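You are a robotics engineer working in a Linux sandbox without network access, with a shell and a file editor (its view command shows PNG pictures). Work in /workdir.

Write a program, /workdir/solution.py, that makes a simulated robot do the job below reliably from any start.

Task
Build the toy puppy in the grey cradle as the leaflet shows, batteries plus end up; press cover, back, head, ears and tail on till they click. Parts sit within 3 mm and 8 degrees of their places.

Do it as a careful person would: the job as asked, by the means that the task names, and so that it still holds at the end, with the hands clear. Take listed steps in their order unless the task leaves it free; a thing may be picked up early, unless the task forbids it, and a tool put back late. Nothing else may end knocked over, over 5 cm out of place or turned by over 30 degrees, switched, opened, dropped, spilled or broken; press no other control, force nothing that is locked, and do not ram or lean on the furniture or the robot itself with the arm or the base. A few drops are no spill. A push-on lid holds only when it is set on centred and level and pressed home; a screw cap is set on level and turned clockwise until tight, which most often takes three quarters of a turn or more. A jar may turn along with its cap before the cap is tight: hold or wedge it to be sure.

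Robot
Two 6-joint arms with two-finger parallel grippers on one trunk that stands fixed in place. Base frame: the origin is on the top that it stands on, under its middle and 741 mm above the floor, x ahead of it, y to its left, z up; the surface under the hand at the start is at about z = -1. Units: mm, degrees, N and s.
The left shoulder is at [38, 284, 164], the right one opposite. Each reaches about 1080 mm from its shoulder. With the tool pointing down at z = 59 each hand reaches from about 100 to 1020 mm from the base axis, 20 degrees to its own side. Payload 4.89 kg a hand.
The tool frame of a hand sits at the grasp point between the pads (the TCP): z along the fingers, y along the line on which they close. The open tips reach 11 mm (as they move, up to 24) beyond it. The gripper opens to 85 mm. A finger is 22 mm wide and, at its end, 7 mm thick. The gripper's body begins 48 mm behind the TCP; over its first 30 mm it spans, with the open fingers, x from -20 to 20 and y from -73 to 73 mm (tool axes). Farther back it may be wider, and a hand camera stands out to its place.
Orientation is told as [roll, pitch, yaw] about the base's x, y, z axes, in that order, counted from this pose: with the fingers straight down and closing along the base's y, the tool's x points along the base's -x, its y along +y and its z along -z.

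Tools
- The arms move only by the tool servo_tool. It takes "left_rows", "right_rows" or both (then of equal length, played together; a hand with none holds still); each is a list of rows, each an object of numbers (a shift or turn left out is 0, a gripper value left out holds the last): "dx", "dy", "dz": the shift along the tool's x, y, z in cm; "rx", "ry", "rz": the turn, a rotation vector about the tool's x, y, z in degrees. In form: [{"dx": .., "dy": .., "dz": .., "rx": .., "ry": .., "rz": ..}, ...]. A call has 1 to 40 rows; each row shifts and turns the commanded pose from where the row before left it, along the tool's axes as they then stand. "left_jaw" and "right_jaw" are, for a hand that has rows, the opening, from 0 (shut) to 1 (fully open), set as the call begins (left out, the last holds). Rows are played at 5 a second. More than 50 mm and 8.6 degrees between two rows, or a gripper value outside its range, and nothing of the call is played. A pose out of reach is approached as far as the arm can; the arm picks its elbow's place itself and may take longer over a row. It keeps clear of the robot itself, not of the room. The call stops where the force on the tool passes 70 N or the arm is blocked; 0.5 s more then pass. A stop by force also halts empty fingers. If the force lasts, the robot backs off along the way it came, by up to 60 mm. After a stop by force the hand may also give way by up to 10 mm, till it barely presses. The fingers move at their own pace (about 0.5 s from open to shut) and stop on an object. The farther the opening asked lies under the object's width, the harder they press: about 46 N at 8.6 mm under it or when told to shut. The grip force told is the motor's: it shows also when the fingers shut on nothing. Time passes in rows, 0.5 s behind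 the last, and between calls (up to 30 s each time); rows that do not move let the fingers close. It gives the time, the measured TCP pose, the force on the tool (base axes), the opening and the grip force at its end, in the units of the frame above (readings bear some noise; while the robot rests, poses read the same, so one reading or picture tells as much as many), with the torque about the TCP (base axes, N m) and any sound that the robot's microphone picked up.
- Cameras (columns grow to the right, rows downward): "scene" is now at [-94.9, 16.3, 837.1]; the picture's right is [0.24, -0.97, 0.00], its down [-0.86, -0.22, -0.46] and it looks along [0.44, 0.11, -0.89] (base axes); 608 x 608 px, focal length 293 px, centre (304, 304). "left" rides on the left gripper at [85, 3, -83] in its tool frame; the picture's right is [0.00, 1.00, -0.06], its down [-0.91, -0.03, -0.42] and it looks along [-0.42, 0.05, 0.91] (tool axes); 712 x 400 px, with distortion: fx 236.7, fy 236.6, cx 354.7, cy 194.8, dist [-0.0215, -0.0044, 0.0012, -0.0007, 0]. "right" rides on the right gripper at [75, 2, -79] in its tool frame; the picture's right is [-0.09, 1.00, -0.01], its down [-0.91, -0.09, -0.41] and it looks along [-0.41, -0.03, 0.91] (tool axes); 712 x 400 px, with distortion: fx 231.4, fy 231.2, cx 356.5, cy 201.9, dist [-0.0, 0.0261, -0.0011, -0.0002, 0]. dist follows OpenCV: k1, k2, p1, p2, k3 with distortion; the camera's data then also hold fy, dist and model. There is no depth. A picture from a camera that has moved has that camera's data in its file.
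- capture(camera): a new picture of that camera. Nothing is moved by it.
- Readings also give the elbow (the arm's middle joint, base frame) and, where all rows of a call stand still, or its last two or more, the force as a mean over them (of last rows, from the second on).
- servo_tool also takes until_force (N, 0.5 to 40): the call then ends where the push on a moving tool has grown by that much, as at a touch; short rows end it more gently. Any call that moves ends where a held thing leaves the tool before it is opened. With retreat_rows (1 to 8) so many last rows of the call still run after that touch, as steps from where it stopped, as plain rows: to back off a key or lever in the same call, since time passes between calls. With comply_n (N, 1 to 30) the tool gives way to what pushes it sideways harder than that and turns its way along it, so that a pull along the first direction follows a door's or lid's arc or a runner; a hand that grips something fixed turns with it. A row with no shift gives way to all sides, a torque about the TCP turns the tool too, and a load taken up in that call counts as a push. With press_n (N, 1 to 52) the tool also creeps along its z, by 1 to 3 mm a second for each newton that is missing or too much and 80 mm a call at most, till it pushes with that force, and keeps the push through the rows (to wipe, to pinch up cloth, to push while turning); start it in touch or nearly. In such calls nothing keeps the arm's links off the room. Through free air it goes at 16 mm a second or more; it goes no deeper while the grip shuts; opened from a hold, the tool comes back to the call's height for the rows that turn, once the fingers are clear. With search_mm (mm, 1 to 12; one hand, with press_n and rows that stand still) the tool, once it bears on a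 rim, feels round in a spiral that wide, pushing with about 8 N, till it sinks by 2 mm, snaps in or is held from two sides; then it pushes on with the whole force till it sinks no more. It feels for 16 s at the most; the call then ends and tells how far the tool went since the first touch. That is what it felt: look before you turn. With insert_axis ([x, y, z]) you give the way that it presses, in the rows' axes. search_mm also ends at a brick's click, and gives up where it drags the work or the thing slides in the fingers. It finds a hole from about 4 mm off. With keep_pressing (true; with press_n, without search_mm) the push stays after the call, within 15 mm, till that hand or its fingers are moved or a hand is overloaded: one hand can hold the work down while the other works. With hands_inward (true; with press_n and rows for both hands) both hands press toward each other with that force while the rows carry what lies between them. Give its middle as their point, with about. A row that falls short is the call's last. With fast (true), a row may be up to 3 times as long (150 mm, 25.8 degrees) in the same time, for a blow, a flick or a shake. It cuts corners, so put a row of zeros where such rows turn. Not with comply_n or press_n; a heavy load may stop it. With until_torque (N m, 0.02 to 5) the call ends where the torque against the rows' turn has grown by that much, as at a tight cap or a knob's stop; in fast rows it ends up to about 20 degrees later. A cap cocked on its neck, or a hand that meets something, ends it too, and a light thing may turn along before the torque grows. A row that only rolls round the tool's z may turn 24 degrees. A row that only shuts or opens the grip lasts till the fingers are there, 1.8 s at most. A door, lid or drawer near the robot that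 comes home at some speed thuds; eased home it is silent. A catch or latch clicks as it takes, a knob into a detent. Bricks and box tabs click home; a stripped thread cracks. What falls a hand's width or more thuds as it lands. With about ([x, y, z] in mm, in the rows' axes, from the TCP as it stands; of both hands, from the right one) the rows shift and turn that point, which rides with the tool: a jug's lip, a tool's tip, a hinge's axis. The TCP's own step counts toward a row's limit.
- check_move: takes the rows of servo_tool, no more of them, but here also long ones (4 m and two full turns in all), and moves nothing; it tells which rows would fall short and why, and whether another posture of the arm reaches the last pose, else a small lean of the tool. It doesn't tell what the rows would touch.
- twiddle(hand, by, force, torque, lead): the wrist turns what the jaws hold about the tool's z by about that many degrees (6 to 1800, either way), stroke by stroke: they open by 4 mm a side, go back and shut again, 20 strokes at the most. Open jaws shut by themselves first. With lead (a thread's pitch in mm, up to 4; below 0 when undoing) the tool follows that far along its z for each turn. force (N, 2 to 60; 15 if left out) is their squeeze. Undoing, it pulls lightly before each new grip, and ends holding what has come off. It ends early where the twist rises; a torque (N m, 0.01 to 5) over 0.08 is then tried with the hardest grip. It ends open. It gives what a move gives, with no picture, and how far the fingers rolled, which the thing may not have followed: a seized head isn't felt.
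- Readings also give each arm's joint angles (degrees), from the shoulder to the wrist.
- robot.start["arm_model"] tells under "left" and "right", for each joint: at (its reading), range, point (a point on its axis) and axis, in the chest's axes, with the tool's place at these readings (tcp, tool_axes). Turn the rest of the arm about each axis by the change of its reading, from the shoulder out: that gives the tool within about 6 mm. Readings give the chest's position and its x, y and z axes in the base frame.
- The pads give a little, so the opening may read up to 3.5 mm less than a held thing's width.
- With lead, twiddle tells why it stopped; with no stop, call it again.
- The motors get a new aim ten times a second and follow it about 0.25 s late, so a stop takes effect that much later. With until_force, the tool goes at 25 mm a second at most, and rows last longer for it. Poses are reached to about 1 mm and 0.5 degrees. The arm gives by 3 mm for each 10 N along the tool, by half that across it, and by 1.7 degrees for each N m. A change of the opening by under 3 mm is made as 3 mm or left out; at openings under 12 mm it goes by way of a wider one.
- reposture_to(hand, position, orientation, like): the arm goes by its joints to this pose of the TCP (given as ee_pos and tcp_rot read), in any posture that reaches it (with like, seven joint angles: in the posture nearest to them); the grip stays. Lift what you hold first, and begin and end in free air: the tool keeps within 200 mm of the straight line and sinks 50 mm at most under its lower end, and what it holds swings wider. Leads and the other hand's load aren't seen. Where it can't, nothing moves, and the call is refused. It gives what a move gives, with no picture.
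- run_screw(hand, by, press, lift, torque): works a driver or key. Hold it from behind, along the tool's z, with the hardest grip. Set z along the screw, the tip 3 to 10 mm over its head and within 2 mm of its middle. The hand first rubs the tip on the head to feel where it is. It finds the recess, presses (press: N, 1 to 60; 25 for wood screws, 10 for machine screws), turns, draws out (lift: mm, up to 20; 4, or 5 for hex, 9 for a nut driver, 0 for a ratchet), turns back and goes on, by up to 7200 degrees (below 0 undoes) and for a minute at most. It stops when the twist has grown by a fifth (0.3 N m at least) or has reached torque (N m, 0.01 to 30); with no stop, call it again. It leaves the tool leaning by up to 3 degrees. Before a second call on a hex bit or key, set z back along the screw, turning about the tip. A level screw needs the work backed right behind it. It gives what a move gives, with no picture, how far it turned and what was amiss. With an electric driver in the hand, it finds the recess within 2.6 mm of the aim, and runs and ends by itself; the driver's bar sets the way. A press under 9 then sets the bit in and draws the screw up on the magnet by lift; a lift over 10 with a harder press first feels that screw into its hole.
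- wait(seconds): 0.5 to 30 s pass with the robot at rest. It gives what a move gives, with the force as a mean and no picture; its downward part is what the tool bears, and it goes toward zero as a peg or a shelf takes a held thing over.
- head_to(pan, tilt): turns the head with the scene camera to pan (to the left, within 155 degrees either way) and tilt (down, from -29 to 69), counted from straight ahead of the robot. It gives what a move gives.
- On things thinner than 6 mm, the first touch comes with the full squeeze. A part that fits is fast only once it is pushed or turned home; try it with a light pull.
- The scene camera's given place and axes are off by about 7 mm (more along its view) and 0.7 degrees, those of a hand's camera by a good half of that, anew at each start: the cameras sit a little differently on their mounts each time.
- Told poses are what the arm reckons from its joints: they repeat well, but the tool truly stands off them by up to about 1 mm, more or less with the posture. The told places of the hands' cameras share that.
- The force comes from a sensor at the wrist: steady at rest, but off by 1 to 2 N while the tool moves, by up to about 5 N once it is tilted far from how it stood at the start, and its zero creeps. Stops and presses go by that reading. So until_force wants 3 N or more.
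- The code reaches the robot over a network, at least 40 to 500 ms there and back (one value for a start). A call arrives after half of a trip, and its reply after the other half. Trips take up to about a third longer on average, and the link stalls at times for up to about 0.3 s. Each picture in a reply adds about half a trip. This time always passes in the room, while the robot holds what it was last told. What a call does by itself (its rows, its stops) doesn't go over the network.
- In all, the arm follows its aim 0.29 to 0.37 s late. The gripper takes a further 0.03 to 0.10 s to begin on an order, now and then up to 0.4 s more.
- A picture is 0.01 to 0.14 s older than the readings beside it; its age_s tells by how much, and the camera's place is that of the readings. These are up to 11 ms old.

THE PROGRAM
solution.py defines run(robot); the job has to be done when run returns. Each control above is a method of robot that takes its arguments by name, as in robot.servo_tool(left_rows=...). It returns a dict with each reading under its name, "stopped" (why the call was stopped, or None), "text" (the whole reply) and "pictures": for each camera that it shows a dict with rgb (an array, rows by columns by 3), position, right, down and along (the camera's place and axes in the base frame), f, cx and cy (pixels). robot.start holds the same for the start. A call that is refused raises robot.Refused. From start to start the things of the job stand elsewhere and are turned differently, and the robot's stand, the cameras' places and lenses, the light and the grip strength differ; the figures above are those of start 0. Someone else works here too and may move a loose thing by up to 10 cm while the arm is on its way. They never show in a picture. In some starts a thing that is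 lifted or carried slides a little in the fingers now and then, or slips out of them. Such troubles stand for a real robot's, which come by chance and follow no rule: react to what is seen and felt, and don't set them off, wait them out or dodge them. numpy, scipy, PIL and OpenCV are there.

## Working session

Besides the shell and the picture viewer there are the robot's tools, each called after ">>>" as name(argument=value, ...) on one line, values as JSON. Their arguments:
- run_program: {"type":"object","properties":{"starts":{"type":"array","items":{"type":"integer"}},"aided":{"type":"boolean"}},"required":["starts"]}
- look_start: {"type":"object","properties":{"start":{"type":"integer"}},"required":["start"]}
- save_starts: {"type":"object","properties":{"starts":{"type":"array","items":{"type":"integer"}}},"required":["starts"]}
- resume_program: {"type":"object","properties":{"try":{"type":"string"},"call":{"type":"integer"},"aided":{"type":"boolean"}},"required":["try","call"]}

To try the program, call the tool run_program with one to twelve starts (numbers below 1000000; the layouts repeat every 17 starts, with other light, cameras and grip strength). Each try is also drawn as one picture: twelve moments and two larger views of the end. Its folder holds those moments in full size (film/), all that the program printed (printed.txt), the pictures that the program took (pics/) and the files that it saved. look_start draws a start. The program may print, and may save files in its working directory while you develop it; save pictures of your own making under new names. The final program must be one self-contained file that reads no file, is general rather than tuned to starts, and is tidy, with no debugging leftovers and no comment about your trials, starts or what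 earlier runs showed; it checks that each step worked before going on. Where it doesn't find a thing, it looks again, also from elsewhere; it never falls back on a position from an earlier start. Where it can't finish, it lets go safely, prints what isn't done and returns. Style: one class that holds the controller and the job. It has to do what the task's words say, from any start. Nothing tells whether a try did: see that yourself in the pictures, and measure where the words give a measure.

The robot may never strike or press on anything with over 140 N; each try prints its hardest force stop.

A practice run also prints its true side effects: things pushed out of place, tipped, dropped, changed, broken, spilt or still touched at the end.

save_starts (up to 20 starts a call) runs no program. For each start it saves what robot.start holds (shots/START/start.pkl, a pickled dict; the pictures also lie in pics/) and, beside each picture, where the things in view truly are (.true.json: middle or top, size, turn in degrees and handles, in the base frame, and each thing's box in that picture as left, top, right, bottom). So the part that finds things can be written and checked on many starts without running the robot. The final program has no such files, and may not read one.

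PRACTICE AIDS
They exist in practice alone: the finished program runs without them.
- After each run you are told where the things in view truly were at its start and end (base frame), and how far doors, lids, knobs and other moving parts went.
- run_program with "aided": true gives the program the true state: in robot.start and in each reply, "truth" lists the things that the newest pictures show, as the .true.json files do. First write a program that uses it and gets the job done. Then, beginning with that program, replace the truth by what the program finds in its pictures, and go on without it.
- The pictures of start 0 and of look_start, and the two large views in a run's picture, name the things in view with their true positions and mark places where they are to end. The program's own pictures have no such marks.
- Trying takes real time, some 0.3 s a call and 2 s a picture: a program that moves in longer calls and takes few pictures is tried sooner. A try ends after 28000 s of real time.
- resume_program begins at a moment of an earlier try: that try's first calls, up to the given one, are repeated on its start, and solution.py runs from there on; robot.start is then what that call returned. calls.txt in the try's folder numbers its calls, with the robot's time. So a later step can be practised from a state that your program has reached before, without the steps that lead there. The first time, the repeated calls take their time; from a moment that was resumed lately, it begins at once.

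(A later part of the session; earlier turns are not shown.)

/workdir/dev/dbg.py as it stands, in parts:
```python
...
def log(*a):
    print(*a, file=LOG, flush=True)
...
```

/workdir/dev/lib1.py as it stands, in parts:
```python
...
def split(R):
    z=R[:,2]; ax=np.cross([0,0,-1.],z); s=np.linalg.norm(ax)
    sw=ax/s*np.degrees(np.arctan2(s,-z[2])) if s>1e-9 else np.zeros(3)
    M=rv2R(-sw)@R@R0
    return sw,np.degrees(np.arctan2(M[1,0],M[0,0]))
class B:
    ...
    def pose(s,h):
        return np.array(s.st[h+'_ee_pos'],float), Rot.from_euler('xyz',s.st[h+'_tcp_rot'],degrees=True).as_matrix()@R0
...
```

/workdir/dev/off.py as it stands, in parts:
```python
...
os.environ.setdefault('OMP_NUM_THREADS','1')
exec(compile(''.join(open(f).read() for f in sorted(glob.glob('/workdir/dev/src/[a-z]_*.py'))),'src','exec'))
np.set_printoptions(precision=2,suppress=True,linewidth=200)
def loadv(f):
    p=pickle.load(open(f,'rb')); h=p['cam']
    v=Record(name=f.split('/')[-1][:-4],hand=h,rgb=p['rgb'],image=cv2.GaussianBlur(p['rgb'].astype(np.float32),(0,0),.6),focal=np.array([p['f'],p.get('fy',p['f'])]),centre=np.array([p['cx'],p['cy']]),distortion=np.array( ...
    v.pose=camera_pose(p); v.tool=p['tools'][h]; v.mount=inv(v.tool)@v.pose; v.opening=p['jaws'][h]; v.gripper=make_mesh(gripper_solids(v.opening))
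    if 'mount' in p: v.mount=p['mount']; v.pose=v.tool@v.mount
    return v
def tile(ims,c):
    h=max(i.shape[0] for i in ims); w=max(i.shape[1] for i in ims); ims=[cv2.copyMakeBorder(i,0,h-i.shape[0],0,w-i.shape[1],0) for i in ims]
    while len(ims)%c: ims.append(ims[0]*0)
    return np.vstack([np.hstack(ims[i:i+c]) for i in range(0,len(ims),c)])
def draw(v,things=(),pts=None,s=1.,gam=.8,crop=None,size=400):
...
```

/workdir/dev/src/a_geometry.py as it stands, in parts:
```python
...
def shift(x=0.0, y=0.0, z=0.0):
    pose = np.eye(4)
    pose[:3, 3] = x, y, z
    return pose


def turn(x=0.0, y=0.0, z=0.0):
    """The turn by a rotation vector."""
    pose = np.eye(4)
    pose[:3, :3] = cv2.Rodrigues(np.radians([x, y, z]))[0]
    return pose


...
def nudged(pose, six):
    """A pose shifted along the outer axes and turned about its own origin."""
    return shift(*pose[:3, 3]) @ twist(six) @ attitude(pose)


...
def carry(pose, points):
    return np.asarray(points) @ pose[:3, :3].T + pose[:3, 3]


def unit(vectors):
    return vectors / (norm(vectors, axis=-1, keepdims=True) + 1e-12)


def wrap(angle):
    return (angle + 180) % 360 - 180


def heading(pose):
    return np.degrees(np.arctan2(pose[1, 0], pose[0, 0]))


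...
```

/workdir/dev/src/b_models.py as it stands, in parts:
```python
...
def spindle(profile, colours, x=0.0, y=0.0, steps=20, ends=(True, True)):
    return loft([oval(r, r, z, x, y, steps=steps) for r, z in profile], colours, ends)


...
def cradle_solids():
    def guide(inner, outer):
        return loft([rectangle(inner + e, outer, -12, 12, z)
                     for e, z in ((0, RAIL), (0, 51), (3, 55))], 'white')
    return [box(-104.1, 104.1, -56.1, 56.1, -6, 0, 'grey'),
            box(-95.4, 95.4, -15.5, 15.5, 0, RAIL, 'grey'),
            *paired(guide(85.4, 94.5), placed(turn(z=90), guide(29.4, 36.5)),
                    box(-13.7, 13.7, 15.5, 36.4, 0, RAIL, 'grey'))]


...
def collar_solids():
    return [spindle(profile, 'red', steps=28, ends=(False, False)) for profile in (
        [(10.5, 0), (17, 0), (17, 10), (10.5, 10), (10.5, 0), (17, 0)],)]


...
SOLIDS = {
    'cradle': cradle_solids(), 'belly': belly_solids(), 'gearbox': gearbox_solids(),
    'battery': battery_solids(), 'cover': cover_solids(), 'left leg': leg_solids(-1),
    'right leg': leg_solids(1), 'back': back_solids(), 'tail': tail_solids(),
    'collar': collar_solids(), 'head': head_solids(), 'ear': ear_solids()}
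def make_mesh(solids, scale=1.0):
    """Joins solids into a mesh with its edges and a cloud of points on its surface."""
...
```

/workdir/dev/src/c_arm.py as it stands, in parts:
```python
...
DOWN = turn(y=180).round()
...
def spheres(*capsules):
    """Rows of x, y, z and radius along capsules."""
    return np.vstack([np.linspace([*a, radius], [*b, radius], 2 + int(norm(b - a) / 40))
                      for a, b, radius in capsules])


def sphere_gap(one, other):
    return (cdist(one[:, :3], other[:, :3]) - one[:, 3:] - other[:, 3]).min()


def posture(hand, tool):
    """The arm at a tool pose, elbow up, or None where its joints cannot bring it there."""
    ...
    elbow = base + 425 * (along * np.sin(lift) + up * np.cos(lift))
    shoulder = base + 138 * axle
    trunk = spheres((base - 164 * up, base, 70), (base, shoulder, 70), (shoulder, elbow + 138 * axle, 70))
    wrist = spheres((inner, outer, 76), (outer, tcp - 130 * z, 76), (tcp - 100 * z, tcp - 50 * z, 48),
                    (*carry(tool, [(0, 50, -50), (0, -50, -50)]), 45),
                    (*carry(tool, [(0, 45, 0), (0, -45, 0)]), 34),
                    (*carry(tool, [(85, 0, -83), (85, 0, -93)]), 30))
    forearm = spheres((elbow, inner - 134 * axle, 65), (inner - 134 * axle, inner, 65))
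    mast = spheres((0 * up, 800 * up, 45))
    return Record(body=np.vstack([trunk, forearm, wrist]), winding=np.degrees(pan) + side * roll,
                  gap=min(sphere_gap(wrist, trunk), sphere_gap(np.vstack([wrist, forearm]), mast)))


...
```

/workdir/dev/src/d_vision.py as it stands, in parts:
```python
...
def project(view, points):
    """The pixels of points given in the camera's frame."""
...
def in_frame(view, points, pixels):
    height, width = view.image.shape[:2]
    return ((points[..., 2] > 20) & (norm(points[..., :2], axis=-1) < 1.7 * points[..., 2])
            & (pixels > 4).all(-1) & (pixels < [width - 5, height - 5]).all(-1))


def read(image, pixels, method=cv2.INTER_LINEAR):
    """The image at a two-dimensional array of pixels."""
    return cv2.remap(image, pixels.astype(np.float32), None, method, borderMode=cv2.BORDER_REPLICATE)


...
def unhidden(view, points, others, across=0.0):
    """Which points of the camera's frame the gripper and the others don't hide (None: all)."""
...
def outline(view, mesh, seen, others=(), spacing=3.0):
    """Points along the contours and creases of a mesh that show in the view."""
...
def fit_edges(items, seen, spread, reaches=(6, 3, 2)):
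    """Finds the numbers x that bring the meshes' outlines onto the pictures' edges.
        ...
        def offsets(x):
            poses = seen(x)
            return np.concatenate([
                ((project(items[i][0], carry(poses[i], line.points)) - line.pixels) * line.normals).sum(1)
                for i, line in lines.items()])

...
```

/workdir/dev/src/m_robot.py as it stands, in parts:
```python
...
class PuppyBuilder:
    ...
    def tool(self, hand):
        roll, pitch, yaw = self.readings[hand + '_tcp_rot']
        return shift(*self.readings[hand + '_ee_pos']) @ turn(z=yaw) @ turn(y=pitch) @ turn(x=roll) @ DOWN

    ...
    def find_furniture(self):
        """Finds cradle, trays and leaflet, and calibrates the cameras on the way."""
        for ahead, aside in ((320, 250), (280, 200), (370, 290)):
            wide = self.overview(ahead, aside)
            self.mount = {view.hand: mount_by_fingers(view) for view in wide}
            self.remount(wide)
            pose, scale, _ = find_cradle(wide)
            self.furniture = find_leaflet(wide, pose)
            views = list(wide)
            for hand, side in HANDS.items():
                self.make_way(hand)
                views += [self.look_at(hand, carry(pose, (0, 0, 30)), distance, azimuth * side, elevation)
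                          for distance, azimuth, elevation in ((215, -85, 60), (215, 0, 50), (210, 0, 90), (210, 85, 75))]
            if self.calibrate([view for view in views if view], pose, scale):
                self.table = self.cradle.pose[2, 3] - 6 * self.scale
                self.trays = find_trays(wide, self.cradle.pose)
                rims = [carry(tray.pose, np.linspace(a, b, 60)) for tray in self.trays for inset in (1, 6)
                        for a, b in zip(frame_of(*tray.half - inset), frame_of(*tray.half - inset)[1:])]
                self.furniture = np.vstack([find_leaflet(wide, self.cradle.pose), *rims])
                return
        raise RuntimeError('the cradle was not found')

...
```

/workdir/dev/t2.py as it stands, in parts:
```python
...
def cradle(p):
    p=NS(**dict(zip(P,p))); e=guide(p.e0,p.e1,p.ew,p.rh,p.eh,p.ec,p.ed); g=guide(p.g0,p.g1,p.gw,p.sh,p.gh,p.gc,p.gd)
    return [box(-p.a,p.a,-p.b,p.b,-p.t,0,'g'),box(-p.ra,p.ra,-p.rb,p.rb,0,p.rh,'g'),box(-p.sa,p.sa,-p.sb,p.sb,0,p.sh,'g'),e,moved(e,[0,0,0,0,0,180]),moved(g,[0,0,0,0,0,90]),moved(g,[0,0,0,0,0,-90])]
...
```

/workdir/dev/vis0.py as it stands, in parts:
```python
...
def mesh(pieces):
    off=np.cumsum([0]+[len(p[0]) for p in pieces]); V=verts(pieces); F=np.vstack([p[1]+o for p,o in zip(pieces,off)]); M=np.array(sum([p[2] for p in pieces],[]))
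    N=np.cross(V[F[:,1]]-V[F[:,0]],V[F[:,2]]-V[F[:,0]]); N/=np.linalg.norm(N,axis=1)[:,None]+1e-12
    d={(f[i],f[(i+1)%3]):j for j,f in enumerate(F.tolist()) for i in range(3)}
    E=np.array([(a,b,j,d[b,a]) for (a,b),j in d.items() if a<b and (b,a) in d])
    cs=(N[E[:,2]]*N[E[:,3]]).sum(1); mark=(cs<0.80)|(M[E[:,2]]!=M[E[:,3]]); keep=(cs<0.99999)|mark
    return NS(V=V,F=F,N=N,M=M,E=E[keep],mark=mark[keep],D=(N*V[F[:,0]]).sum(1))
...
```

```bash
cd /workdir && grep -h "out of reach" runs/012_start*/log.txt | cut -c1-420 | head -8; cat > dev/gt.py <<'E'
exec(open('/workdir/dev/off.py').read())
NAMES={'belly shell':'belly','tested gearbox':'gearbox','green battery':'battery','left leg':'left leg','right leg':'right leg','red collar':'collar','battery cover':'cover','back shell':'back','puppy head':'head','brown ear':'ear','puppy tail':'tail'}
def load(d):
    st=pickle.load(open(d+'/state.pk','rb')); vs=[loadv(f) for f in sorted(glob.glob(d+'/s*.pkl'))]
    for v in vs: v.mount=st['mount'][v.hand]; v.pose=v.tool@v.mount
    st['meshes']={k:make_mesh(s,st['scale']) for k,s in SOLIDS.items()}
    return Record(**st),vs
if __name__=='__main__' and sys.argv[0].endswith('gt.py'):
  for d in sys.argv[1:]:
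    st,vs=load(d); tr={}
    for v in vs:
        for t in v.truth:
            if t['name'] in NAMES: tr[t['name'],tuple(t['centre'])]=t
    parts=[]
    for t in tr.values():
        k=NAMES[t['name']]; m=st.meshes[k]
        parts.append(Record(kind=k,mesh=m,t=t,pose=shift(*t['centre'][:2],st.table+4)@turn(z=t['yaw']+90*(k=='gearbox'))@shift(*-m.middle[:2])))
    out=[]
    for p in parts:
        views=vs[-8:-4] if p.pose[1,3]>st.cradle.pose[1,3] else vs[-4:]
        fits=[]
        for a in ((0,) if p.kind in('battery','collar','cover','ear') else (0,180)):
            P=p.pose@shift(*p.mesh.middle[:2])@turn(z=a)@shift(*-p.mesh.middle[:2])
            f=fit_edges([(v,p.mesh,[o for o in parts if o is not p and norm((o.pose-p.pose)[:3,3])<160]) for v in views],lambda x:[inv(v.pose)@nudged(P,x) for v in views],[2,2,2,0,0,0 if p.kind in('battery','collar') else 3],(4,3,2))
            fits.append((f.match,f.x,nudged(P,f.x)))
        fits.sort(key=lambda f:-f[0]); p.pose=fits[0][2]; out.append((p.kind,p.pose,fits[0][1],[f[0] for f in fits]))
    pickle.dump(out,open(d+'/gt.pk','wb'))
E
ls -d runs/01[12]_start* | OMP_NUM_THREADS=1 xargs -P2 -n7 python3 dev/gt.py; cat > /tmp/v.py <<'E'
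exec(open('dev/off.py').read())
R={}
for d in sorted(glob.glob('runs/01[12]_start*')):
    g=pickle.load(open(d+'/gt.pk','rb'))
    for k,P,x,m in g: R.setdefault(k,[]).append([*x[[0,1,2,5]],m[0],m[0]-m[-1]])
for k,r in R.items():
    r=np.array(r); print(k.ljust(10),r.mean(0),r.std(0),r.min(0)[-2:])
E
python3 /tmp/v.py
```

```text
   #30 t75 l 9 [288.5 384.6 217.3] lean [ -2.3 -12.8] yaw -10.0 err [4.2 0.6 0.1] F [1.2 0.6 0.1] w 76.3  NOT  {'left hand out of reach, approached as far as the arm can': "row 7 (row 7: the arm would meet the robot's body; short by 3.0 mm and 1.0 degrees)", "left joints allow a turn about the tool's z of": [120.0, -220.0]}
   #39 t102 r 9 [ 291.3 -401.5  212.8] lean [  2.3 -12.8] yaw 10.0 err [ 9.6  0.6 -0.6] F [-0.1  0.2  1.2] w 76.4  NOT  {'right hand out of reach, approached as far as the arm can': "row 7 (row 7: the arm would meet the robot's body; short by 9.0 mm and 3.0 degrees)", "right joints allow a turn about the tool's z of": [220.0, -120.0]}
   #40 t103 r 7 [ 295.9 -414.1  212.8] lean [  6.5 -11.3] yaw 30.0 err [ 5.  13.1 -0.7] F [ 0.3 -0.4  1.9] w 76.4  NOT  {'right hand out of reach, approached as far as the arm can': "row 3 (row 3: the arm would meet the robot's body; short by 4.0 mm and 6.0 degrees)", "right joints allow a turn about the tool's z of": [220.0, -120.0]}
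   #39 t96 r 9 [ 297.2 -415.   228. ] lean [  2.3 -12.8] yaw 10.0 err [10.   0.6 -0.3] F [ 1.1 -0.4 -0.5] w 76.0  NOT  {'right hand out of reach, approached as far as the arm can': "row 7 (row 7: the arm would meet the robot's body; short by 10.0 mm and 3.0 degrees)", "right joints allow a turn about the tool's z of": [220.0, -120.0]}
   #40 t98 r 7 [ 302.5 -429.5  228. ] lean [  6.5 -11.3] yaw 30.0 err [ 3.9 14.1 -0.3] F [ 0.9  0.  -0.2] w 76.0  NOT  {'right hand out of reach, approached as far as the arm can': "row 3 (row 3: the arm would meet the robot's body; short by 5.0 mm and 6.0 degrees)", "right joints allow a turn about the tool's z of": [220.0, -120.0]}
   #41 t99 r 7 [ 297.2 -399.6  228. ] lean [ -2.3 -12.8] yaw -10.0 err [  9.1 -14.8   0.5] F [ 0.6 -1.   0.1] w 76.0  NOT  {'right hand out of reach, approached as far as the arm can': "row 3 (row 3: the arm would meet the robot's body; short by 5.0 mm and 6.0 degrees)", "right joints allow a turn about the tool's z of": [220.0, -120.0]}
belly      [ 0.01 -0.01 -0.72 -0.01  0.52  0.09] [0.5  0.33 0.53 0.28 0.07 0.01] [0.38 0.07]
gearbox    [-0.16  0.04 -0.89  0.06  0.41  0.22] [0.48 0.51 0.52 0.42 0.05 0.03] [0.32 0.17]
battery    [ 0.21  0.2  -0.78  0.    0.49  0.  ] [0.54 0.52 0.5  0.   0.05 0.  ] [0.37 0.  ]
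left leg   [ 0.26 -0.1  -1.06  0.14  0.46  0.25] [0.39 0.66 0.5  0.45 0.05 0.06] [0.35 0.15]
right leg  [ 0.32 -0.06 -1.01 -0.02  0.47  0.26] [0.49 0.6  0.44 0.47 0.05 0.06] [0.39 0.1 ]
collar     [ 0.17 -0.04 -0.98  0.    0.53  0.  ] [0.57 0.37 0.5  0.   0.06 0.  ] [0.41 0.  ]
cover      [ 0.09  0.   -1.22  0.02  0.64  0.  ] [0.57 0.57 0.52 0.29 0.06 0.  ] [0.5 0. ]
back       [ 0.11 -0.02 -1.14 -0.03  0.64  0.15] [0.54 0.29 0.44 0.29 0.06 0.02] [0.52 0.1 ]
head       [ 0.25  0.04 -0.69 -0.01  0.54  0.39] [0.4  0.71 0.51 0.3  0.05 0.04] [0.46 0.32]
ear        [ 0.21 -0.11 -1.29 -0.1   0.6   0.  ] [0.45 0.5  0.54 0.66 0.08 0.  ] [0.47 0.  ]
tail       [ 0.23 -0.15 -0.95 -0.05  0.65  0.48] [0.44 0.47 0.41 0.63 0.06 0.1 ] [0.54 0.3 ]
```

```bash
cd /workdir && cat > /tmp/v.py <<'E'
exec(open('dev/gt.py').read())
for h,p,l,y in (('left',[292.7,385.2,217.3],[-2.3,-12],-10),('right',[301,-401,212],[2.3,-10],10),('right',[307,-414.5,228],[2.3,-10],10)):
    T=shift(*p)@turn(*l)@turn(z=y)@DOWN; print(posture(h,T).gap)
R={}
for d in sorted(glob.glob('runs/01[12]_start*')):
    st,vs=load(d); parts=[Record(kind=k,pose=P,mesh=st.meshes[k]) for k,P,*_ in pickle.load(open(d+'/gt.pk','rb'))]
    for i,v in enumerate(vs[-8:]):
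        tray=st.trays[i//4]; L=np.log(v.image+8)
        g=np.stack(np.meshgrid(np.linspace(-1,1,30),np.linspace(-1,1,30),[0]),-1).reshape(-1,3)
        def col(pts,oth):
            P=carry(inv(v.pose),pts); U=project(v,P); ok=in_frame(v,P,U); ok[ok]=unhidden(v,P[ok],oth); return read(L,U[None])[0],ok
        c,ok=col(carry(tray.pose,g*[*tray.half-12,0]-[0,0,9]),parts); fl=np.median(c[ok],0); R.setdefault('FLOOR',[]).append(fl[None]); R.setdefault('floor',[]).append(c[ok]-fl)
        c,ok=col(carry(tray.pose,g*[*tray.half+40,0]-[0,0,13])[abs(g).max(1)>.9],parts); R.setdefault('table',[]).append(np.median(c[ok],0)[None]-fl)
        for p in parts:
            if norm((p.pose-tray.pose)[:2,3])>200: continue
            m=p.mesh; c,ok=col(carry(p.pose,m.cloud),[o for o in parts if norm((o.pose-p.pose)[:2,3])<150])
            ok&=(m.normals[m.under]*unit(inv(inv(v.pose)@p.pose)[:3,3]-m.cloud)).sum(1)>.35
            for pa in set(m.paints): R.setdefault(p.kind.split()[-1]+' '+pa,[]).append(c[ok&(m.paints[m.under]==pa)]-fl)
M=np.array([[1/3,1/3,1/3],[1,-1,0],[.5,.5,-1]])
im=np.zeros((700,1200,3),np.uint8)+255; rng=np.random.default_rng(1)
for k,r in R.items():
    per=np.array([np.median(x,0) for x in r if len(x)])@M.T; r=np.vstack(r)@M.T
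    if len(r): print(k.ljust(16),len(r),'med',np.median(r,0),'5%',np.percentile(r,5,0),'95%',np.percentile(r,95,0),'between',per.std(0))
pickle.dump(R,open('/tmp/col.pk','wb'))
E
python3 /tmp/v.py
```

```text
46.967985517339116
55.0048012727533
64.82647503673851
FLOOR            104 med [4.3  0.02 0.04] 5% [ 3.93 -0.04 -0.02] 95% [4.61 0.08 0.13] between [0.2  0.03 0.04]
floor            59524 med [ 0. -0. -0.] 5% [-0.48 -0.03 -0.03] 95% [0.5  0.08 0.14] between [0. 0. 0.]
table            104 med [ 0.75 -0.15 -0.22] 5% [ 0.46 -0.22 -0.28] 95% [ 1.02 -0.11 -0.12] between [0.18 0.04 0.05]
belly black      3100 med [-0.54  0.03  0.06] 5% [-1.65 -0.02 -0.05] 95% [0.16 0.1  0.21] between [0.28 0.02 0.05]
belly cream      20472 med [0.57 0.05 0.12] 5% [-0.29  0.02  0.05] 95% [1.03 0.14 0.3 ] between [0.19 0.02 0.05]
gearbox metal    260 med [-0.08  0.14  0.2 ] 5% [-0.55  0.01  0.01] 95% [0.48 0.39 0.7 ] between [0.19 0.07 0.1 ]
gearbox pink     375 med [0.26 0.48 0.34] 5% [-0.35  0.32  0.17] 95% [0.59 0.63 0.67] between [0.22 0.08 0.13]
gearbox orange   10171 med [0.45 0.3  0.65] 5% [-0.34  0.18  0.38] 95% [0.86 0.49 1.09] between [0.19 0.06 0.14]
gearbox green    94 med [0.04 0.12 0.52] 5% [-0.56 -0.46  0.34] 95% [0.49 0.36 0.93] between [0.35 0.18 0.15]
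back tan         20312 med [0.67 0.18 0.45] 5% [-0.03  0.11  0.3 ] 95% [1.04 0.25 0.59] between [0.16 0.03 0.07]
back brown       468 med [-0.36  0.37  0.62] 5% [-0.83  0.19  0.36] 95% [0.39 0.51 0.86] between [0.35 0.09 0.17]
head tan         7981 med [0.7  0.17 0.42] 5% [-0.39  0.11  0.28] 95% [1.08 0.3  0.72] between [0.2  0.04 0.08]
head black       439 med [0.13 0.09 0.19] 5% [-0.62 -0.   -0.  ] 95% [1.07 0.26 0.59] between [0.4  0.07 0.15]
head cream       1497 med [0.77 0.05 0.12] 5% [-0.21  0.01  0.06] 95% [1.25 0.17 0.34] between [0.25 0.02 0.04]
battery metal    2340 med [0.46 0.01 0.03] 5% [ 0.02 -0.05 -0.05] 95% [0.98 0.07 0.19] between [0.25 0.02 0.03]
battery green    3380 med [-0.78 -0.49  0.11] 5% [-1.47 -0.86 -0.02] 95% [-0.07 -0.06  0.5 ] between [0.32 0.15 0.09]
battery yellow   1185 med [-0.09  0.12  0.54] 5% [-0.62 -0.01  0.17] 95% [0.54 0.21 0.86] between [0.26 0.05 0.12]
leg tan          10364 med [0.35 0.19 0.46] 5% [-0.36  0.11  0.27] 95% [1.   0.28 0.68] between [0.37 0.04 0.1 ]
leg cream        5640 med [0.49 0.06 0.15] 5% [-0.33  0.03  0.09] 95% [1.17 0.14 0.31] between [0.37 0.03 0.05]
collar red       4017 med [-0.1   1.02  0.54] 5% [-0.72  0.68  0.32] 95% [0.21 1.49 0.92] between [0.15 0.16 0.15]
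cover grey       3407 med [ 0.56 -0.02 -0.03] 5% [-0.27 -0.03 -0.05] 95% [ 0.94  0.   -0.  ] between [0.17 0.01 0.01]
ear brown        7515 med [-0.48  0.39  0.44] 5% [-1.29  0.18  0.18] 95% [0.09 0.53 0.79] between [0.32 0.06 0.14]
tail brown       2267 med [-0.39  0.39  0.47] 5% [-0.98  0.17  0.2 ] 95% [0.2  0.53 0.66] between [0.29 0.08 0.1 ]
tail cream       1211 med [0.8  0.05 0.12] 5% [0.34 0.03 0.08] 95% [1.13 0.11 0.17] between [0.17 0.02 0.02]
```

```bash
cd /workdir && cat > /tmp/v.py <<'E'
exec(open('dev/gt.py').read())
for h,p,l,y in (('left',[292.7,385.2,217.3],[-2.3,-12],-10),('right',[301,-401,212],[2.3,-10],10),('right',[307,-414.5,228],[2.3,-10],10),('right',[301,-401,212],[2.3,-12.8],10)):
    T=shift(*p)@turn(*l)@turn(z=y)@DOWN; b=posture(h,T).body; print(b[[10,16,22,23,33,34]].round().tolist())
st,vs=load('runs/011_start16')
pts=np.array([(x,0,z) for z in range(0,400,10) for x in (0,)]+[(x,0,0) for x in range(-200,0,20)])
cv2.imwrite('/tmp/o.png',tile([draw(vs[i],pts=pts,s=.7) for i in (0,14,2,6)],2))
E
python3 /tmp/v.py; ls runs/012_start8/film | head -3; grep -n "^39" runs/012_start8/calls.txt | cut -c1-100
```

```text
[[147.0, 313.0, 164.0, 70.0], [19.0, 210.0, 266.0, 70.0], [-135.0, 86.0, 388.0, 70.0], [-221.0, 193.0, 388.0, 65.0], [81.0, 437.0, 440.0, 65.0], [81.0, 437.0, 440.0, 65.0]]
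[[148.0, -314.0, 164.0, 70.0], [28.0, -214.0, 278.0, 70.0], [-117.0, -95.0, 415.0, 70.0], [-205.0, -201.0, 415.0, 65.0], [97.0, -451.0, 439.0, 65.0], [97.0, -451.0, 439.0, 65.0]]
[[152.0, -317.0, 164.0, 70.0], [39.0, -216.0, 283.0, 70.0], [-97.0, -93.0, 425.0, 70.0], [-189.0, -196.0, 425.0, 65.0], [101.0, -457.0, 456.0, 65.0], [101.0, -457.0, 456.0, 65.0]]
[[154.0, -319.0, 164.0, 70.0], [34.0, -208.0, 268.0, 70.0], [-109.0, -76.0, 394.0, 70.0], [-203.0, -177.0, 394.0, 65.0], [84.0, -442.0, 434.0, 65.0], [84.0, -442.0, 434.0, 65.0]]
00_0s.png
01_5s.png
02_25s.png
39:39 96.2 s servo_tool
```

View /tmp/o.png

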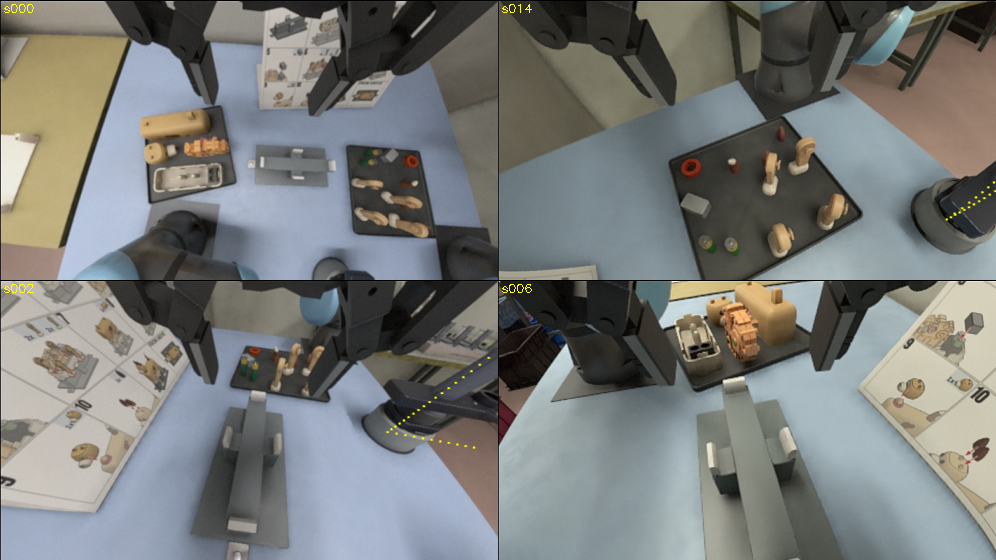

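View /workdir/runs/012_start8/film.png

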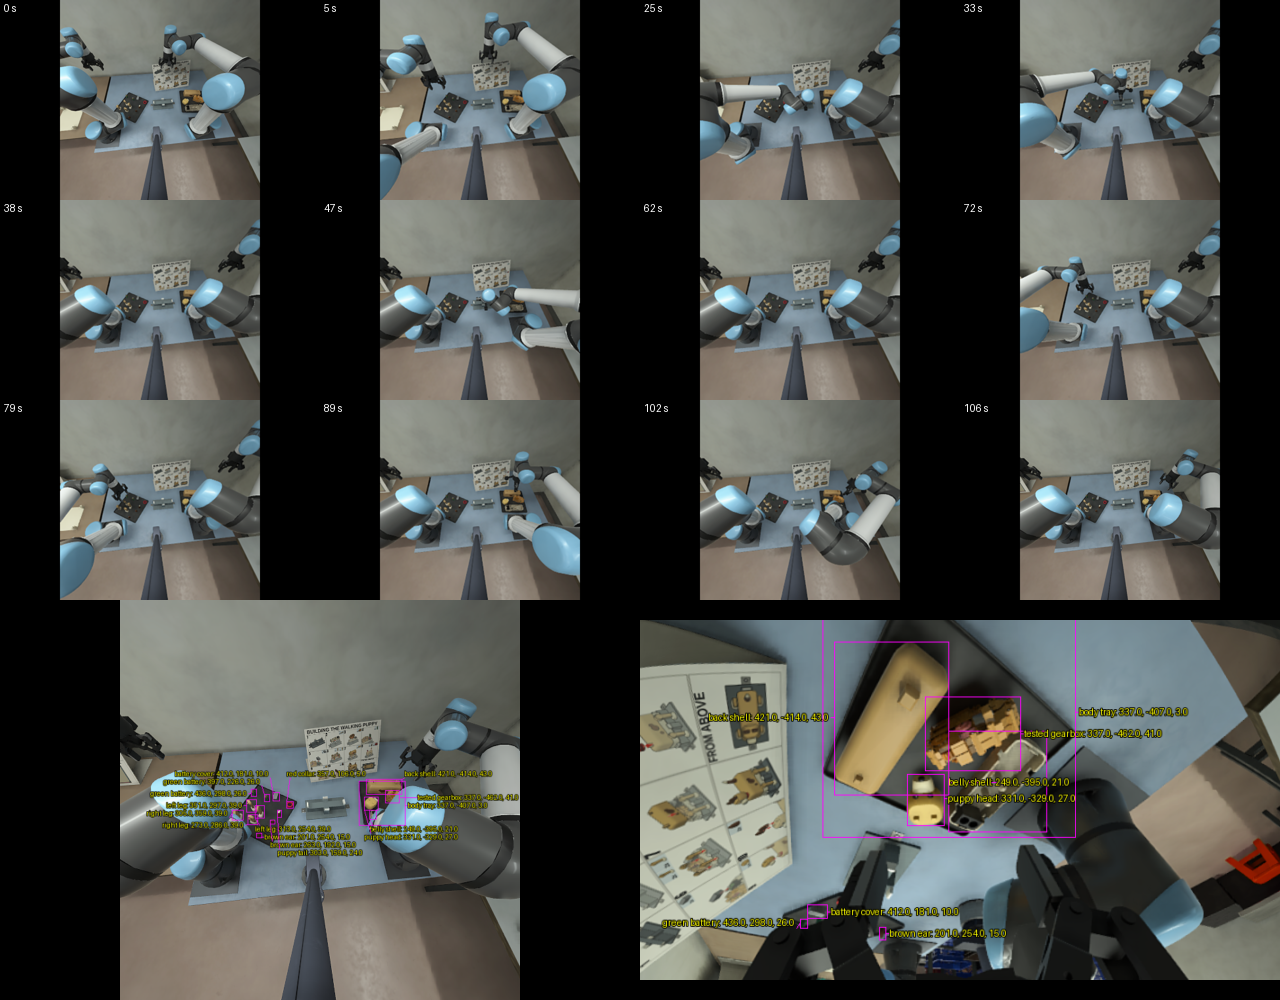

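```bash
cd /workdir && python3 - <<'E'
import re
def sub(f,a,b):
    s=open('dev/src/'+f).read(); assert s.count(a)==1,(f,a,s.count(a)); open('dev/src/'+f,'w').write(s.replace(a,b))
sub('c_arm.py','''    mast = spheres((0 * up, 800 * up, 45))
    return Record(body=np.vstack([trunk, forearm, wrist]), winding=np.degrees(pan) + side * roll,
                  gap=min(sphere_gap(wrist, trunk), sphere_gap(np.vstack([wrist, forearm]), mast)))''',
'''    body = np.vstack([trunk, forearm, wrist])
    return Record(body=body, winding=np.degrees(pan) + side * roll,
                  gap=min(sphere_gap(wrist, trunk), sphere_gap(body, MAST)))''')
sub('c_arm.py','''def sphere_gap(''','''MAST = np.vstack([[0, 0, 30, 60], np.linspace([0, 0, 0, 40], [-200, 0, 800, 25], 25)])


def sphere_gap(''')
sub('b_models.py','56.1, -6, 0,','56.1, -7, 0,')
sub('b_models.py','''    return [spindle(profile, 'red', steps=28, ends=(False, False)) for profile in (
        [(10.5, 0), (17, 0), (17, 10), (10.5, 10), (10.5, 0), (17, 0)],)]''','''    profile = (10.5, 0), (17, 0), (17, 10), (10.5, 10), (10.5, 0), (11, 0)
    return [spindle(profile, 'red', steps=28, ends=(False, False))]''')
sub('m_robot.py','- 6 * self.scale','- 7')
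E
cat > dev/sub.py <<'E'
import glob
def sub(f,a,b):
    f=glob.glob('/workdir/dev/src/'+f+'*')[0] if '/' not in f else f
    s=open(f).read(); assert s.count(a)==1,(f,a,s.count(a)); open(f,'w').write(s.replace(a,b))
E
cat > dev/src/f_finding.py <<'E'
# ------------------------------------------------------------------------ finding parts

TONES = {  # least and greatest brightness, redness, yellowness; all logarithmic
    'tan': (3.7, 5.7, 0.21, 0.5), 'orange': (3.7, 5.5, 0.34, 0.72), 'cream': (4.4, 5.7, 0.08, 0.18),
    'brown': (2.8, 4.6, 0.39, 0.48), 'red': (3.2, 4.9, 1.0, 0.58), 'green': (2.6, 4.4, -0.45, 0.15),
    'yellow': (3.4, 5.2, 0.14, 0.58), 'metal': (4.3, 5.7, 0.03, 0.07), 'pink': (3.7, 5.2, 0.5, 0.38),
    'black': (2.0, 4.2, 0.04, 0.08), 'grey': (4.4, 5.7, 0.0, 0.01)}


def tones_of(colours):
    return np.log(colours + 8) @ np.float32([[1 / 3, 1, 0.5], [1 / 3, -1, 0.5], [1 / 3, 0, -1]])


def likeness(tones, paints):
    """How well tones suit the named paints, from 0 to 1, in light or in shade."""
    least, most, red, yellow = np.float32([TONES[paint] for paint in paints]).T
    bright, redness, yellowness = np.moveaxis(tones, -1, 0)
    vivid = np.hypot(red, yellow)
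    depth = np.clip((redness * red + yellowness * yellow) / vivid ** 2, 0.7, 1.5)
    off = (1.5 * (redness - depth * red) ** 2 + (yellowness - depth * yellow) ** 2) / (0.12 + 0.2 * vivid) ** 2
    return 1 / (1 + off + (bright - np.clip(bright, least, most)) ** 2 / 0.4) ** 2


def colour_votes(views, mesh, pose, offsets):
    """How well the contours of a mesh part its own colours from others, at each offset from a pose."""
    total, count = np.zeros(len(offsets)), 10
    for view in views:
        line = outline(view, mesh, inv(view.pose) @ pose, None, 50)
        points, normals = line.points[line.contour], line.normals[line.contour]
        if len(points):
            points = carry(inv(view.pose), carry(pose, points) + offsets[:, None])
            pixels = project(view, points)
            step = normals * (1 + 1.5 * view.focal[0] / points[..., 2:])
            inner, outer = read(view.tones, pixels - step), read(view.tones, pixels + step)
            contrast = (inner - outer) ** 2 @ np.float32([1, 9, 6])
            shown = in_frame(view, points, pixels)
            total += (shown * likeness(inner, line.paints[line.contour]) * contrast / (contrast + 0.15)).sum(1)
            count = count + shown.sum(1)
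    return total / count


def colour_match(views, mesh, pose, others):
    """How well the surface of a mesh that shows in the views has its colours."""
    found = [np.zeros(3)]
    for view in views:
        seen = inv(view.pose) @ pose
        kept = np.flatnonzero((mesh.normals[mesh.under] * unit(inv(seen)[:3, 3] - mesh.cloud)).sum(1) > 0.3)
        kept = kept[::1 + len(kept) // 150]
        points = carry(seen, mesh.cloud[kept])
        pixels = project(view, points)
        shown = in_frame(view, points, pixels)
        shown[shown] = unhidden(view, points[shown], [Record(mesh=mesh, pose=pose), *others])
        found.append(likeness(read(view.tones, pixels[None])[0], mesh.paints[mesh.under[kept]])[shown])
    return np.concatenate(found).mean()


def guess_poses(views, mesh, rest, places, turns, most):
    """The most promising poses of a mesh that rests in the given way on one of the places."""
    rest = shift(*-carry(rest, mesh.middle)[:2], -carry(rest, mesh.corners)[:, 2].min()) @ rest
    core = carry(rest, mesh.middle + 0.6 * mesh.half.min() * np.vstack([np.eye(3), -np.eye(3)]))
    paints, shares = np.unique(mesh.paints[mesh.under], return_counts=True)
    promise = 0
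    for view in views:
        like = likeness(view.tones[:, :, None], paints[shares > 0.1 * shares.sum()]).max(2)
        promise = promise + read(like, project(view, carry(inv(view.pose), places[:, None] + core))).sum(1)
    places = places[np.argsort(-promise)[:700]]
    blocks = np.unique((places - places.min(0)) // 90, axis=0, return_inverse=True)[1].ravel()
    votes = np.zeros((len(turns), len(places)))
    for block, (i, yaw) in itertools.product(set(blocks), enumerate(turns)):
        middle = places[blocks == block].mean(0)
        votes[i, blocks == block] = colour_votes(views, mesh, shift(*middle) @ turn(z=yaw) @ rest,
                                                 places[blocks == block] - middle)
    poses = []
    for _ in range(most):
        i, j = np.unravel_index(votes.argmax(), votes.shape)
        poses.append((votes[i, j], shift(*places[j]) @ turn(z=turns[i]) @ rest))
        votes[np.ix_(abs(wrap(turns - turns[i])) < 40, norm(places - places[j], axis=1) < 10)] = 0
    return poses


E
python3 - <<'E'
exec(open('/workdir/dev/sub.py').read())
sub('/workdir/dev/off.py',"    if 'mount' in p:","    v.tones=tones_of(v.image)\n    if 'mount' in p:")
E
cat > dev/t4.py <<'E'
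exec(open('dev/gt.py').read())
N={'battery':2,'left leg':2,'right leg':2,'ear':2}
TURN={'battery':[0],'collar':[0],'cover':range(0,180,15),'ear':range(0,180,20),'belly':range(0,360,6),'back':range(0,360,6),'gearbox':range(0,360,8)}
for d in sys.argv[1:]:
    st,vs=load(d); gt=pickle.load(open(d+'/gt.pk','rb')); out=d[5:]+' '; t0=time.time()
    for k in SOLIDS:
        G=[g[1] for g in gt if g[0]==k]
        if not G: continue
        i=0 if G[0][1,3]>st.cradle.pose[1,3] else 1; views=vs[-8:][4*i:4*i+4]; tray=st.trays[i]
        places=carry(tray.pose,np.stack(np.meshgrid(*[np.arange(-h,h,3) for h in tray.half],[-9]),-1).reshape(-1,3))
        P=guess_poses(views,st.meshes[k],np.eye(4),places,np.array(TURN.get(k,range(0,360,15))),10)
        per={'battery':1,'collar':1,'cover':180,'ear':180}.get(k,360)
        ok=lambda p,g:norm((p-g)[:3,3])<6 and abs((heading(p)-heading(g)+per/2)%per-per/2)<20
        out+=k[:4]+' '+','.join(next(('%d:%.2f'%(j,p[0]) for j,p in enumerate(P) if ok(p[1],g)),'MISS') for g in G).replace('0.','.')+' '
    print(out,round(time.time()-t0),flush=True)
E
ls -d runs/01[12]_start* | OMP_NUM_THREADS=1 xargs -P2 -n7 python3 dev/t4.py
```

```text
012_start4 bell 0:.31 gear MISS batt MISS,MISS cove 0:.33 left 9:.42,0:.61 righ 1:.56,0:.59 back 0:.52 tail 0:.72 coll 0:.80 head 0:.45 ear 5:.60,7:.59  10
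011_start16 bell 0:.40 gear MISS batt MISS,MISS cove 0:.21 left 2:.58,0:.61 righ 1:.62,0:.64 back 0:.60 tail 0:.76 coll 0:.42 head MISS ear 0:.73,6:.67  11
012_start5 bell 0:.41 gear 0:.45 batt 1:.31,0:.34 cove 0:.21 left 0:.57,1:.55 righ 1:.53,0:.54 back 0:.43 tail 0:.51 coll 0:.61 head 0:.50 ear 2:.61,0:.63  11
012_start0 bell 0:.46 gear MISS batt 0:.25,1:.23 cove 0:.35 left 1:.56,0:.57 righ 1:.58,0:.59 back 0:.54 tail 0:.63 coll 0:.87 head 0:.62 ear 0:.76,1:.75  11
012_start1 bell 0:.39 gear 0:.51 batt MISS,MISS cove 0:.39 left 0:.69,1:.63 righ 5:.59,0:.63 back 0:.51 tail 0:.57 coll 0:.69 head 0:.57 ear 1:.76,0:.79  11
012_start6 bell MISS gear 0:.43 batt 1:.38,0:.39 cove MISS left 0:.64,1:.62 righ 1:.64,0:.66 back MISS tail 0:.48 coll 0:.76 head 0:.58 ear 1:.74,0:.80  13
012_start10 bell 0:.35 gear 0:.25 batt 0:.33,1:.24 cove 0:.34 left 0:.43,2:.38 righ 0:.43,1:.39 back 0:.54 tail 0:.67 coll 0:.58 head 0:.49 ear 6:.48,5:.49  11
012_start7 bell 0:.40 gear 1:.38 batt MISS,MISS cove 0:.42 left 1:.68,0:.68 righ 1:.66,0:.67 back 0:.56 tail 0:.71 coll 0:.77 head 0:.53 ear 1:.82,0:.85  12
012_start11 bell 0:.40 gear 0:.45 batt MISS,MISS cove 0:.47 left 1:.67,0:.69 righ 1:.66,0:.69 back 0:.49 tail 0:.71 coll 0:.64 head 0:.60 ear 1:.81,0:.82  12
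012_start8 bell 0:.34 gear MISS batt MISS,MISS cove 0:.45 left 1:.63,0:.64 righ 1:.63,0:.65 back 0:.58 tail 0:.65 coll 0:.43 head MISS ear 0:.76,1:.72  10
012_start9 bell 0:.31 gear 0:.56 batt 0:.43,1:.40 cove 0:.53 left 0:.67,1:.65 righ 1:.67,2:.63 back 0:.56 tail 0:.72 coll 0:.66 head MISS ear 0:.80,3:.73  11
012_start2 bell 0:.31 gear 0:.47 batt 2:.20,1:.25 cove MISS left 0:.43,1:.41 righ 0:.42,1:.41 back 0:.35 tail 0:.65 coll 0:.89 head 0:.48 ear 5:.41,MISS  12
012_start3 bell 0:.42 gear 0:.37 batt MISS,MISS cove 0:.55 left 1:.69,0:.70 righ 1:.69,0:.71 back 0:.66 tail 0:.64 coll 0:.61 head MISS ear 0:.77,1:.77  10
```

```bash
cd /workdir && python3 - <<'E'
exec(open('/workdir/dev/sub.py').read())
sub('f_','''    core = carry(rest, mesh.middle + 0.6 * mesh.half.min() * np.vstack([np.eye(3), -np.eye(3)]))
    paints, shares = np.unique(mesh.paints[mesh.under], return_counts=True)
    promise = 0
    for view in views:
        like = likeness(view.tones[:, :, None], paints[shares > 0.1 * shares.sum()]).max(2)
        promise = promise + read(like, project(view, carry(inv(view.pose), places[:, None] + core))).sum(1)
    places = places[np.argsort(-promise)[:700]]
''','''    skin = carry(rest, mesh.cloud - 2 * mesh.normals[mesh.under])
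    core = np.argsort(norm(skin[:, :2], axis=1))[:96:6]
    promise = sum(likeness(read(view.tones, project(view, carry(inv(view.pose), places[:, None] + skin[core]))),
                           mesh.paints[mesh.under[core]]).sum(1) for view in views)
    places = places[promise >= 0.4 * promise.max()]
''')
sub('/workdir/dev/t4.py','np.arange(-h,h,3)','np.arange(-h,h,4.5 if st.meshes[k].half[0]>30 else 3)')
E
ls -d runs/01[12]_start* | OMP_NUM_THREADS=1 xargs -P2 -n7 python3 dev/t4.py
```

```text
011_start16 bell 0:.42 gear 0:.46 batt 0:.35,1:.35 cove 0:.21 left 1:.59,0:.61 righ 1:.62,0:.64 back 0:.59 tail 0:.75 coll 0:.42 head 0:.53 ear 0:.73,6:.67  16
012_start4 bell 0:.32 gear 0:.35 batt 0:.36,1:.27 cove 0:.33 left 1:.56,0:.57 righ 2:.56,0:.59 back 0:.45 tail 0:.73 coll 0:.80 head 0:.45 ear 5:.59,6:.59  17
012_start0 bell 0:.38 gear 0:.35 batt 0:.32,1:.32 cove 0:.47 left 2:.54,0:.55 righ 1:.59,0:.60 back 0:.49 tail 0:.63 coll 0:.87 head 0:.62 ear 0:.76,1:.74  14
012_start5 bell 0:.38 gear 0:.50 batt 1:.31,0:.36 cove 0:.21 left 0:.58,1:.53 righ 1:.54,0:.54 back 0:.43 tail 0:.50 coll 0:.62 head 0:.52 ear 2:.61,0:.63  16
012_start1 bell 0:.33 gear 0:.48 batt 0:.38,1:.37 cove 0:.39 left 0:.67,1:.64 righ 2:.61,0:.63 back 0:.44 tail 0:.57 coll 0:.69 head 0:.58 ear 1:.77,0:.79  19
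012_start6 bell 0:.26 gear 0:.39 batt 0:.40,1:.38 cove 0:.23 left 0:.62,1:.61 righ 1:.64,0:.66 back 0:.40 tail 0:.48 coll 0:.76 head 0:.56 ear 1:.75,0:.79  18
012_start10 bell 0:.31 gear 0:.37 batt 0:.31,1:.25 cove 0:.34 left 0:.44,1:.39 righ 0:.42,2:.40 back 0:.46 tail 0:.66 coll 0:.58 head 0:.49 ear 6:.48,5:.49  14
012_start7 bell 0:.38 gear 0:.50 batt 0:.51,1:.44 cove 0:.42 left 0:.69,1:.69 righ 1:.67,0:.68 back 0:.56 tail 0:.70 coll 0:.76 head 0:.51 ear 1:.82,0:.85  16
012_start11 bell 0:.42 gear 0:.47 batt 1:.42,0:.45 cove 0:.47 left 1:.66,0:.68 righ 1:.67,0:.69 back 0:.44 tail 0:.71 coll 0:.64 head 0:.58 ear 1:.81,0:.82  13
012_start8 bell 0:.32 gear 0:.46 batt 0:.45,1:.38 cove 0:.45 left 1:.63,0:.64 righ 1:.62,0:.64 back 0:.59 tail 0:.65 coll 0:.42 head 0:.34 ear 0:.75,1:.72  17
012_start2 bell 0:.30 gear 0:.45 batt 0:.45,1:.44 cove 0:.43 left 0:.45,1:.41 righ 0:.42,2:.41 back 0:.40 tail 0:.65 coll 0:.89 head 0:.41 ear 4:.42,7:.34  16
012_start9 bell 0:.34 gear 0:.51 batt 0:.53,1:.51 cove 0:.53 left 0:.67,1:.65 righ 0:.68,2:.61 back 0:.53 tail 0:.72 coll 0:.66 head 0:.36 ear 0:.80,3:.73  16
012_start3 bell 0:.42 gear 0:.47 batt 0:.51,1:.50 cove 0:.55 left 1:.68,0:.70 righ 0:.71,1:.65 back 0:.57 tail 0:.63 coll 0:.60 head 0:.51 ear 0:.77,1:.77  13
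```

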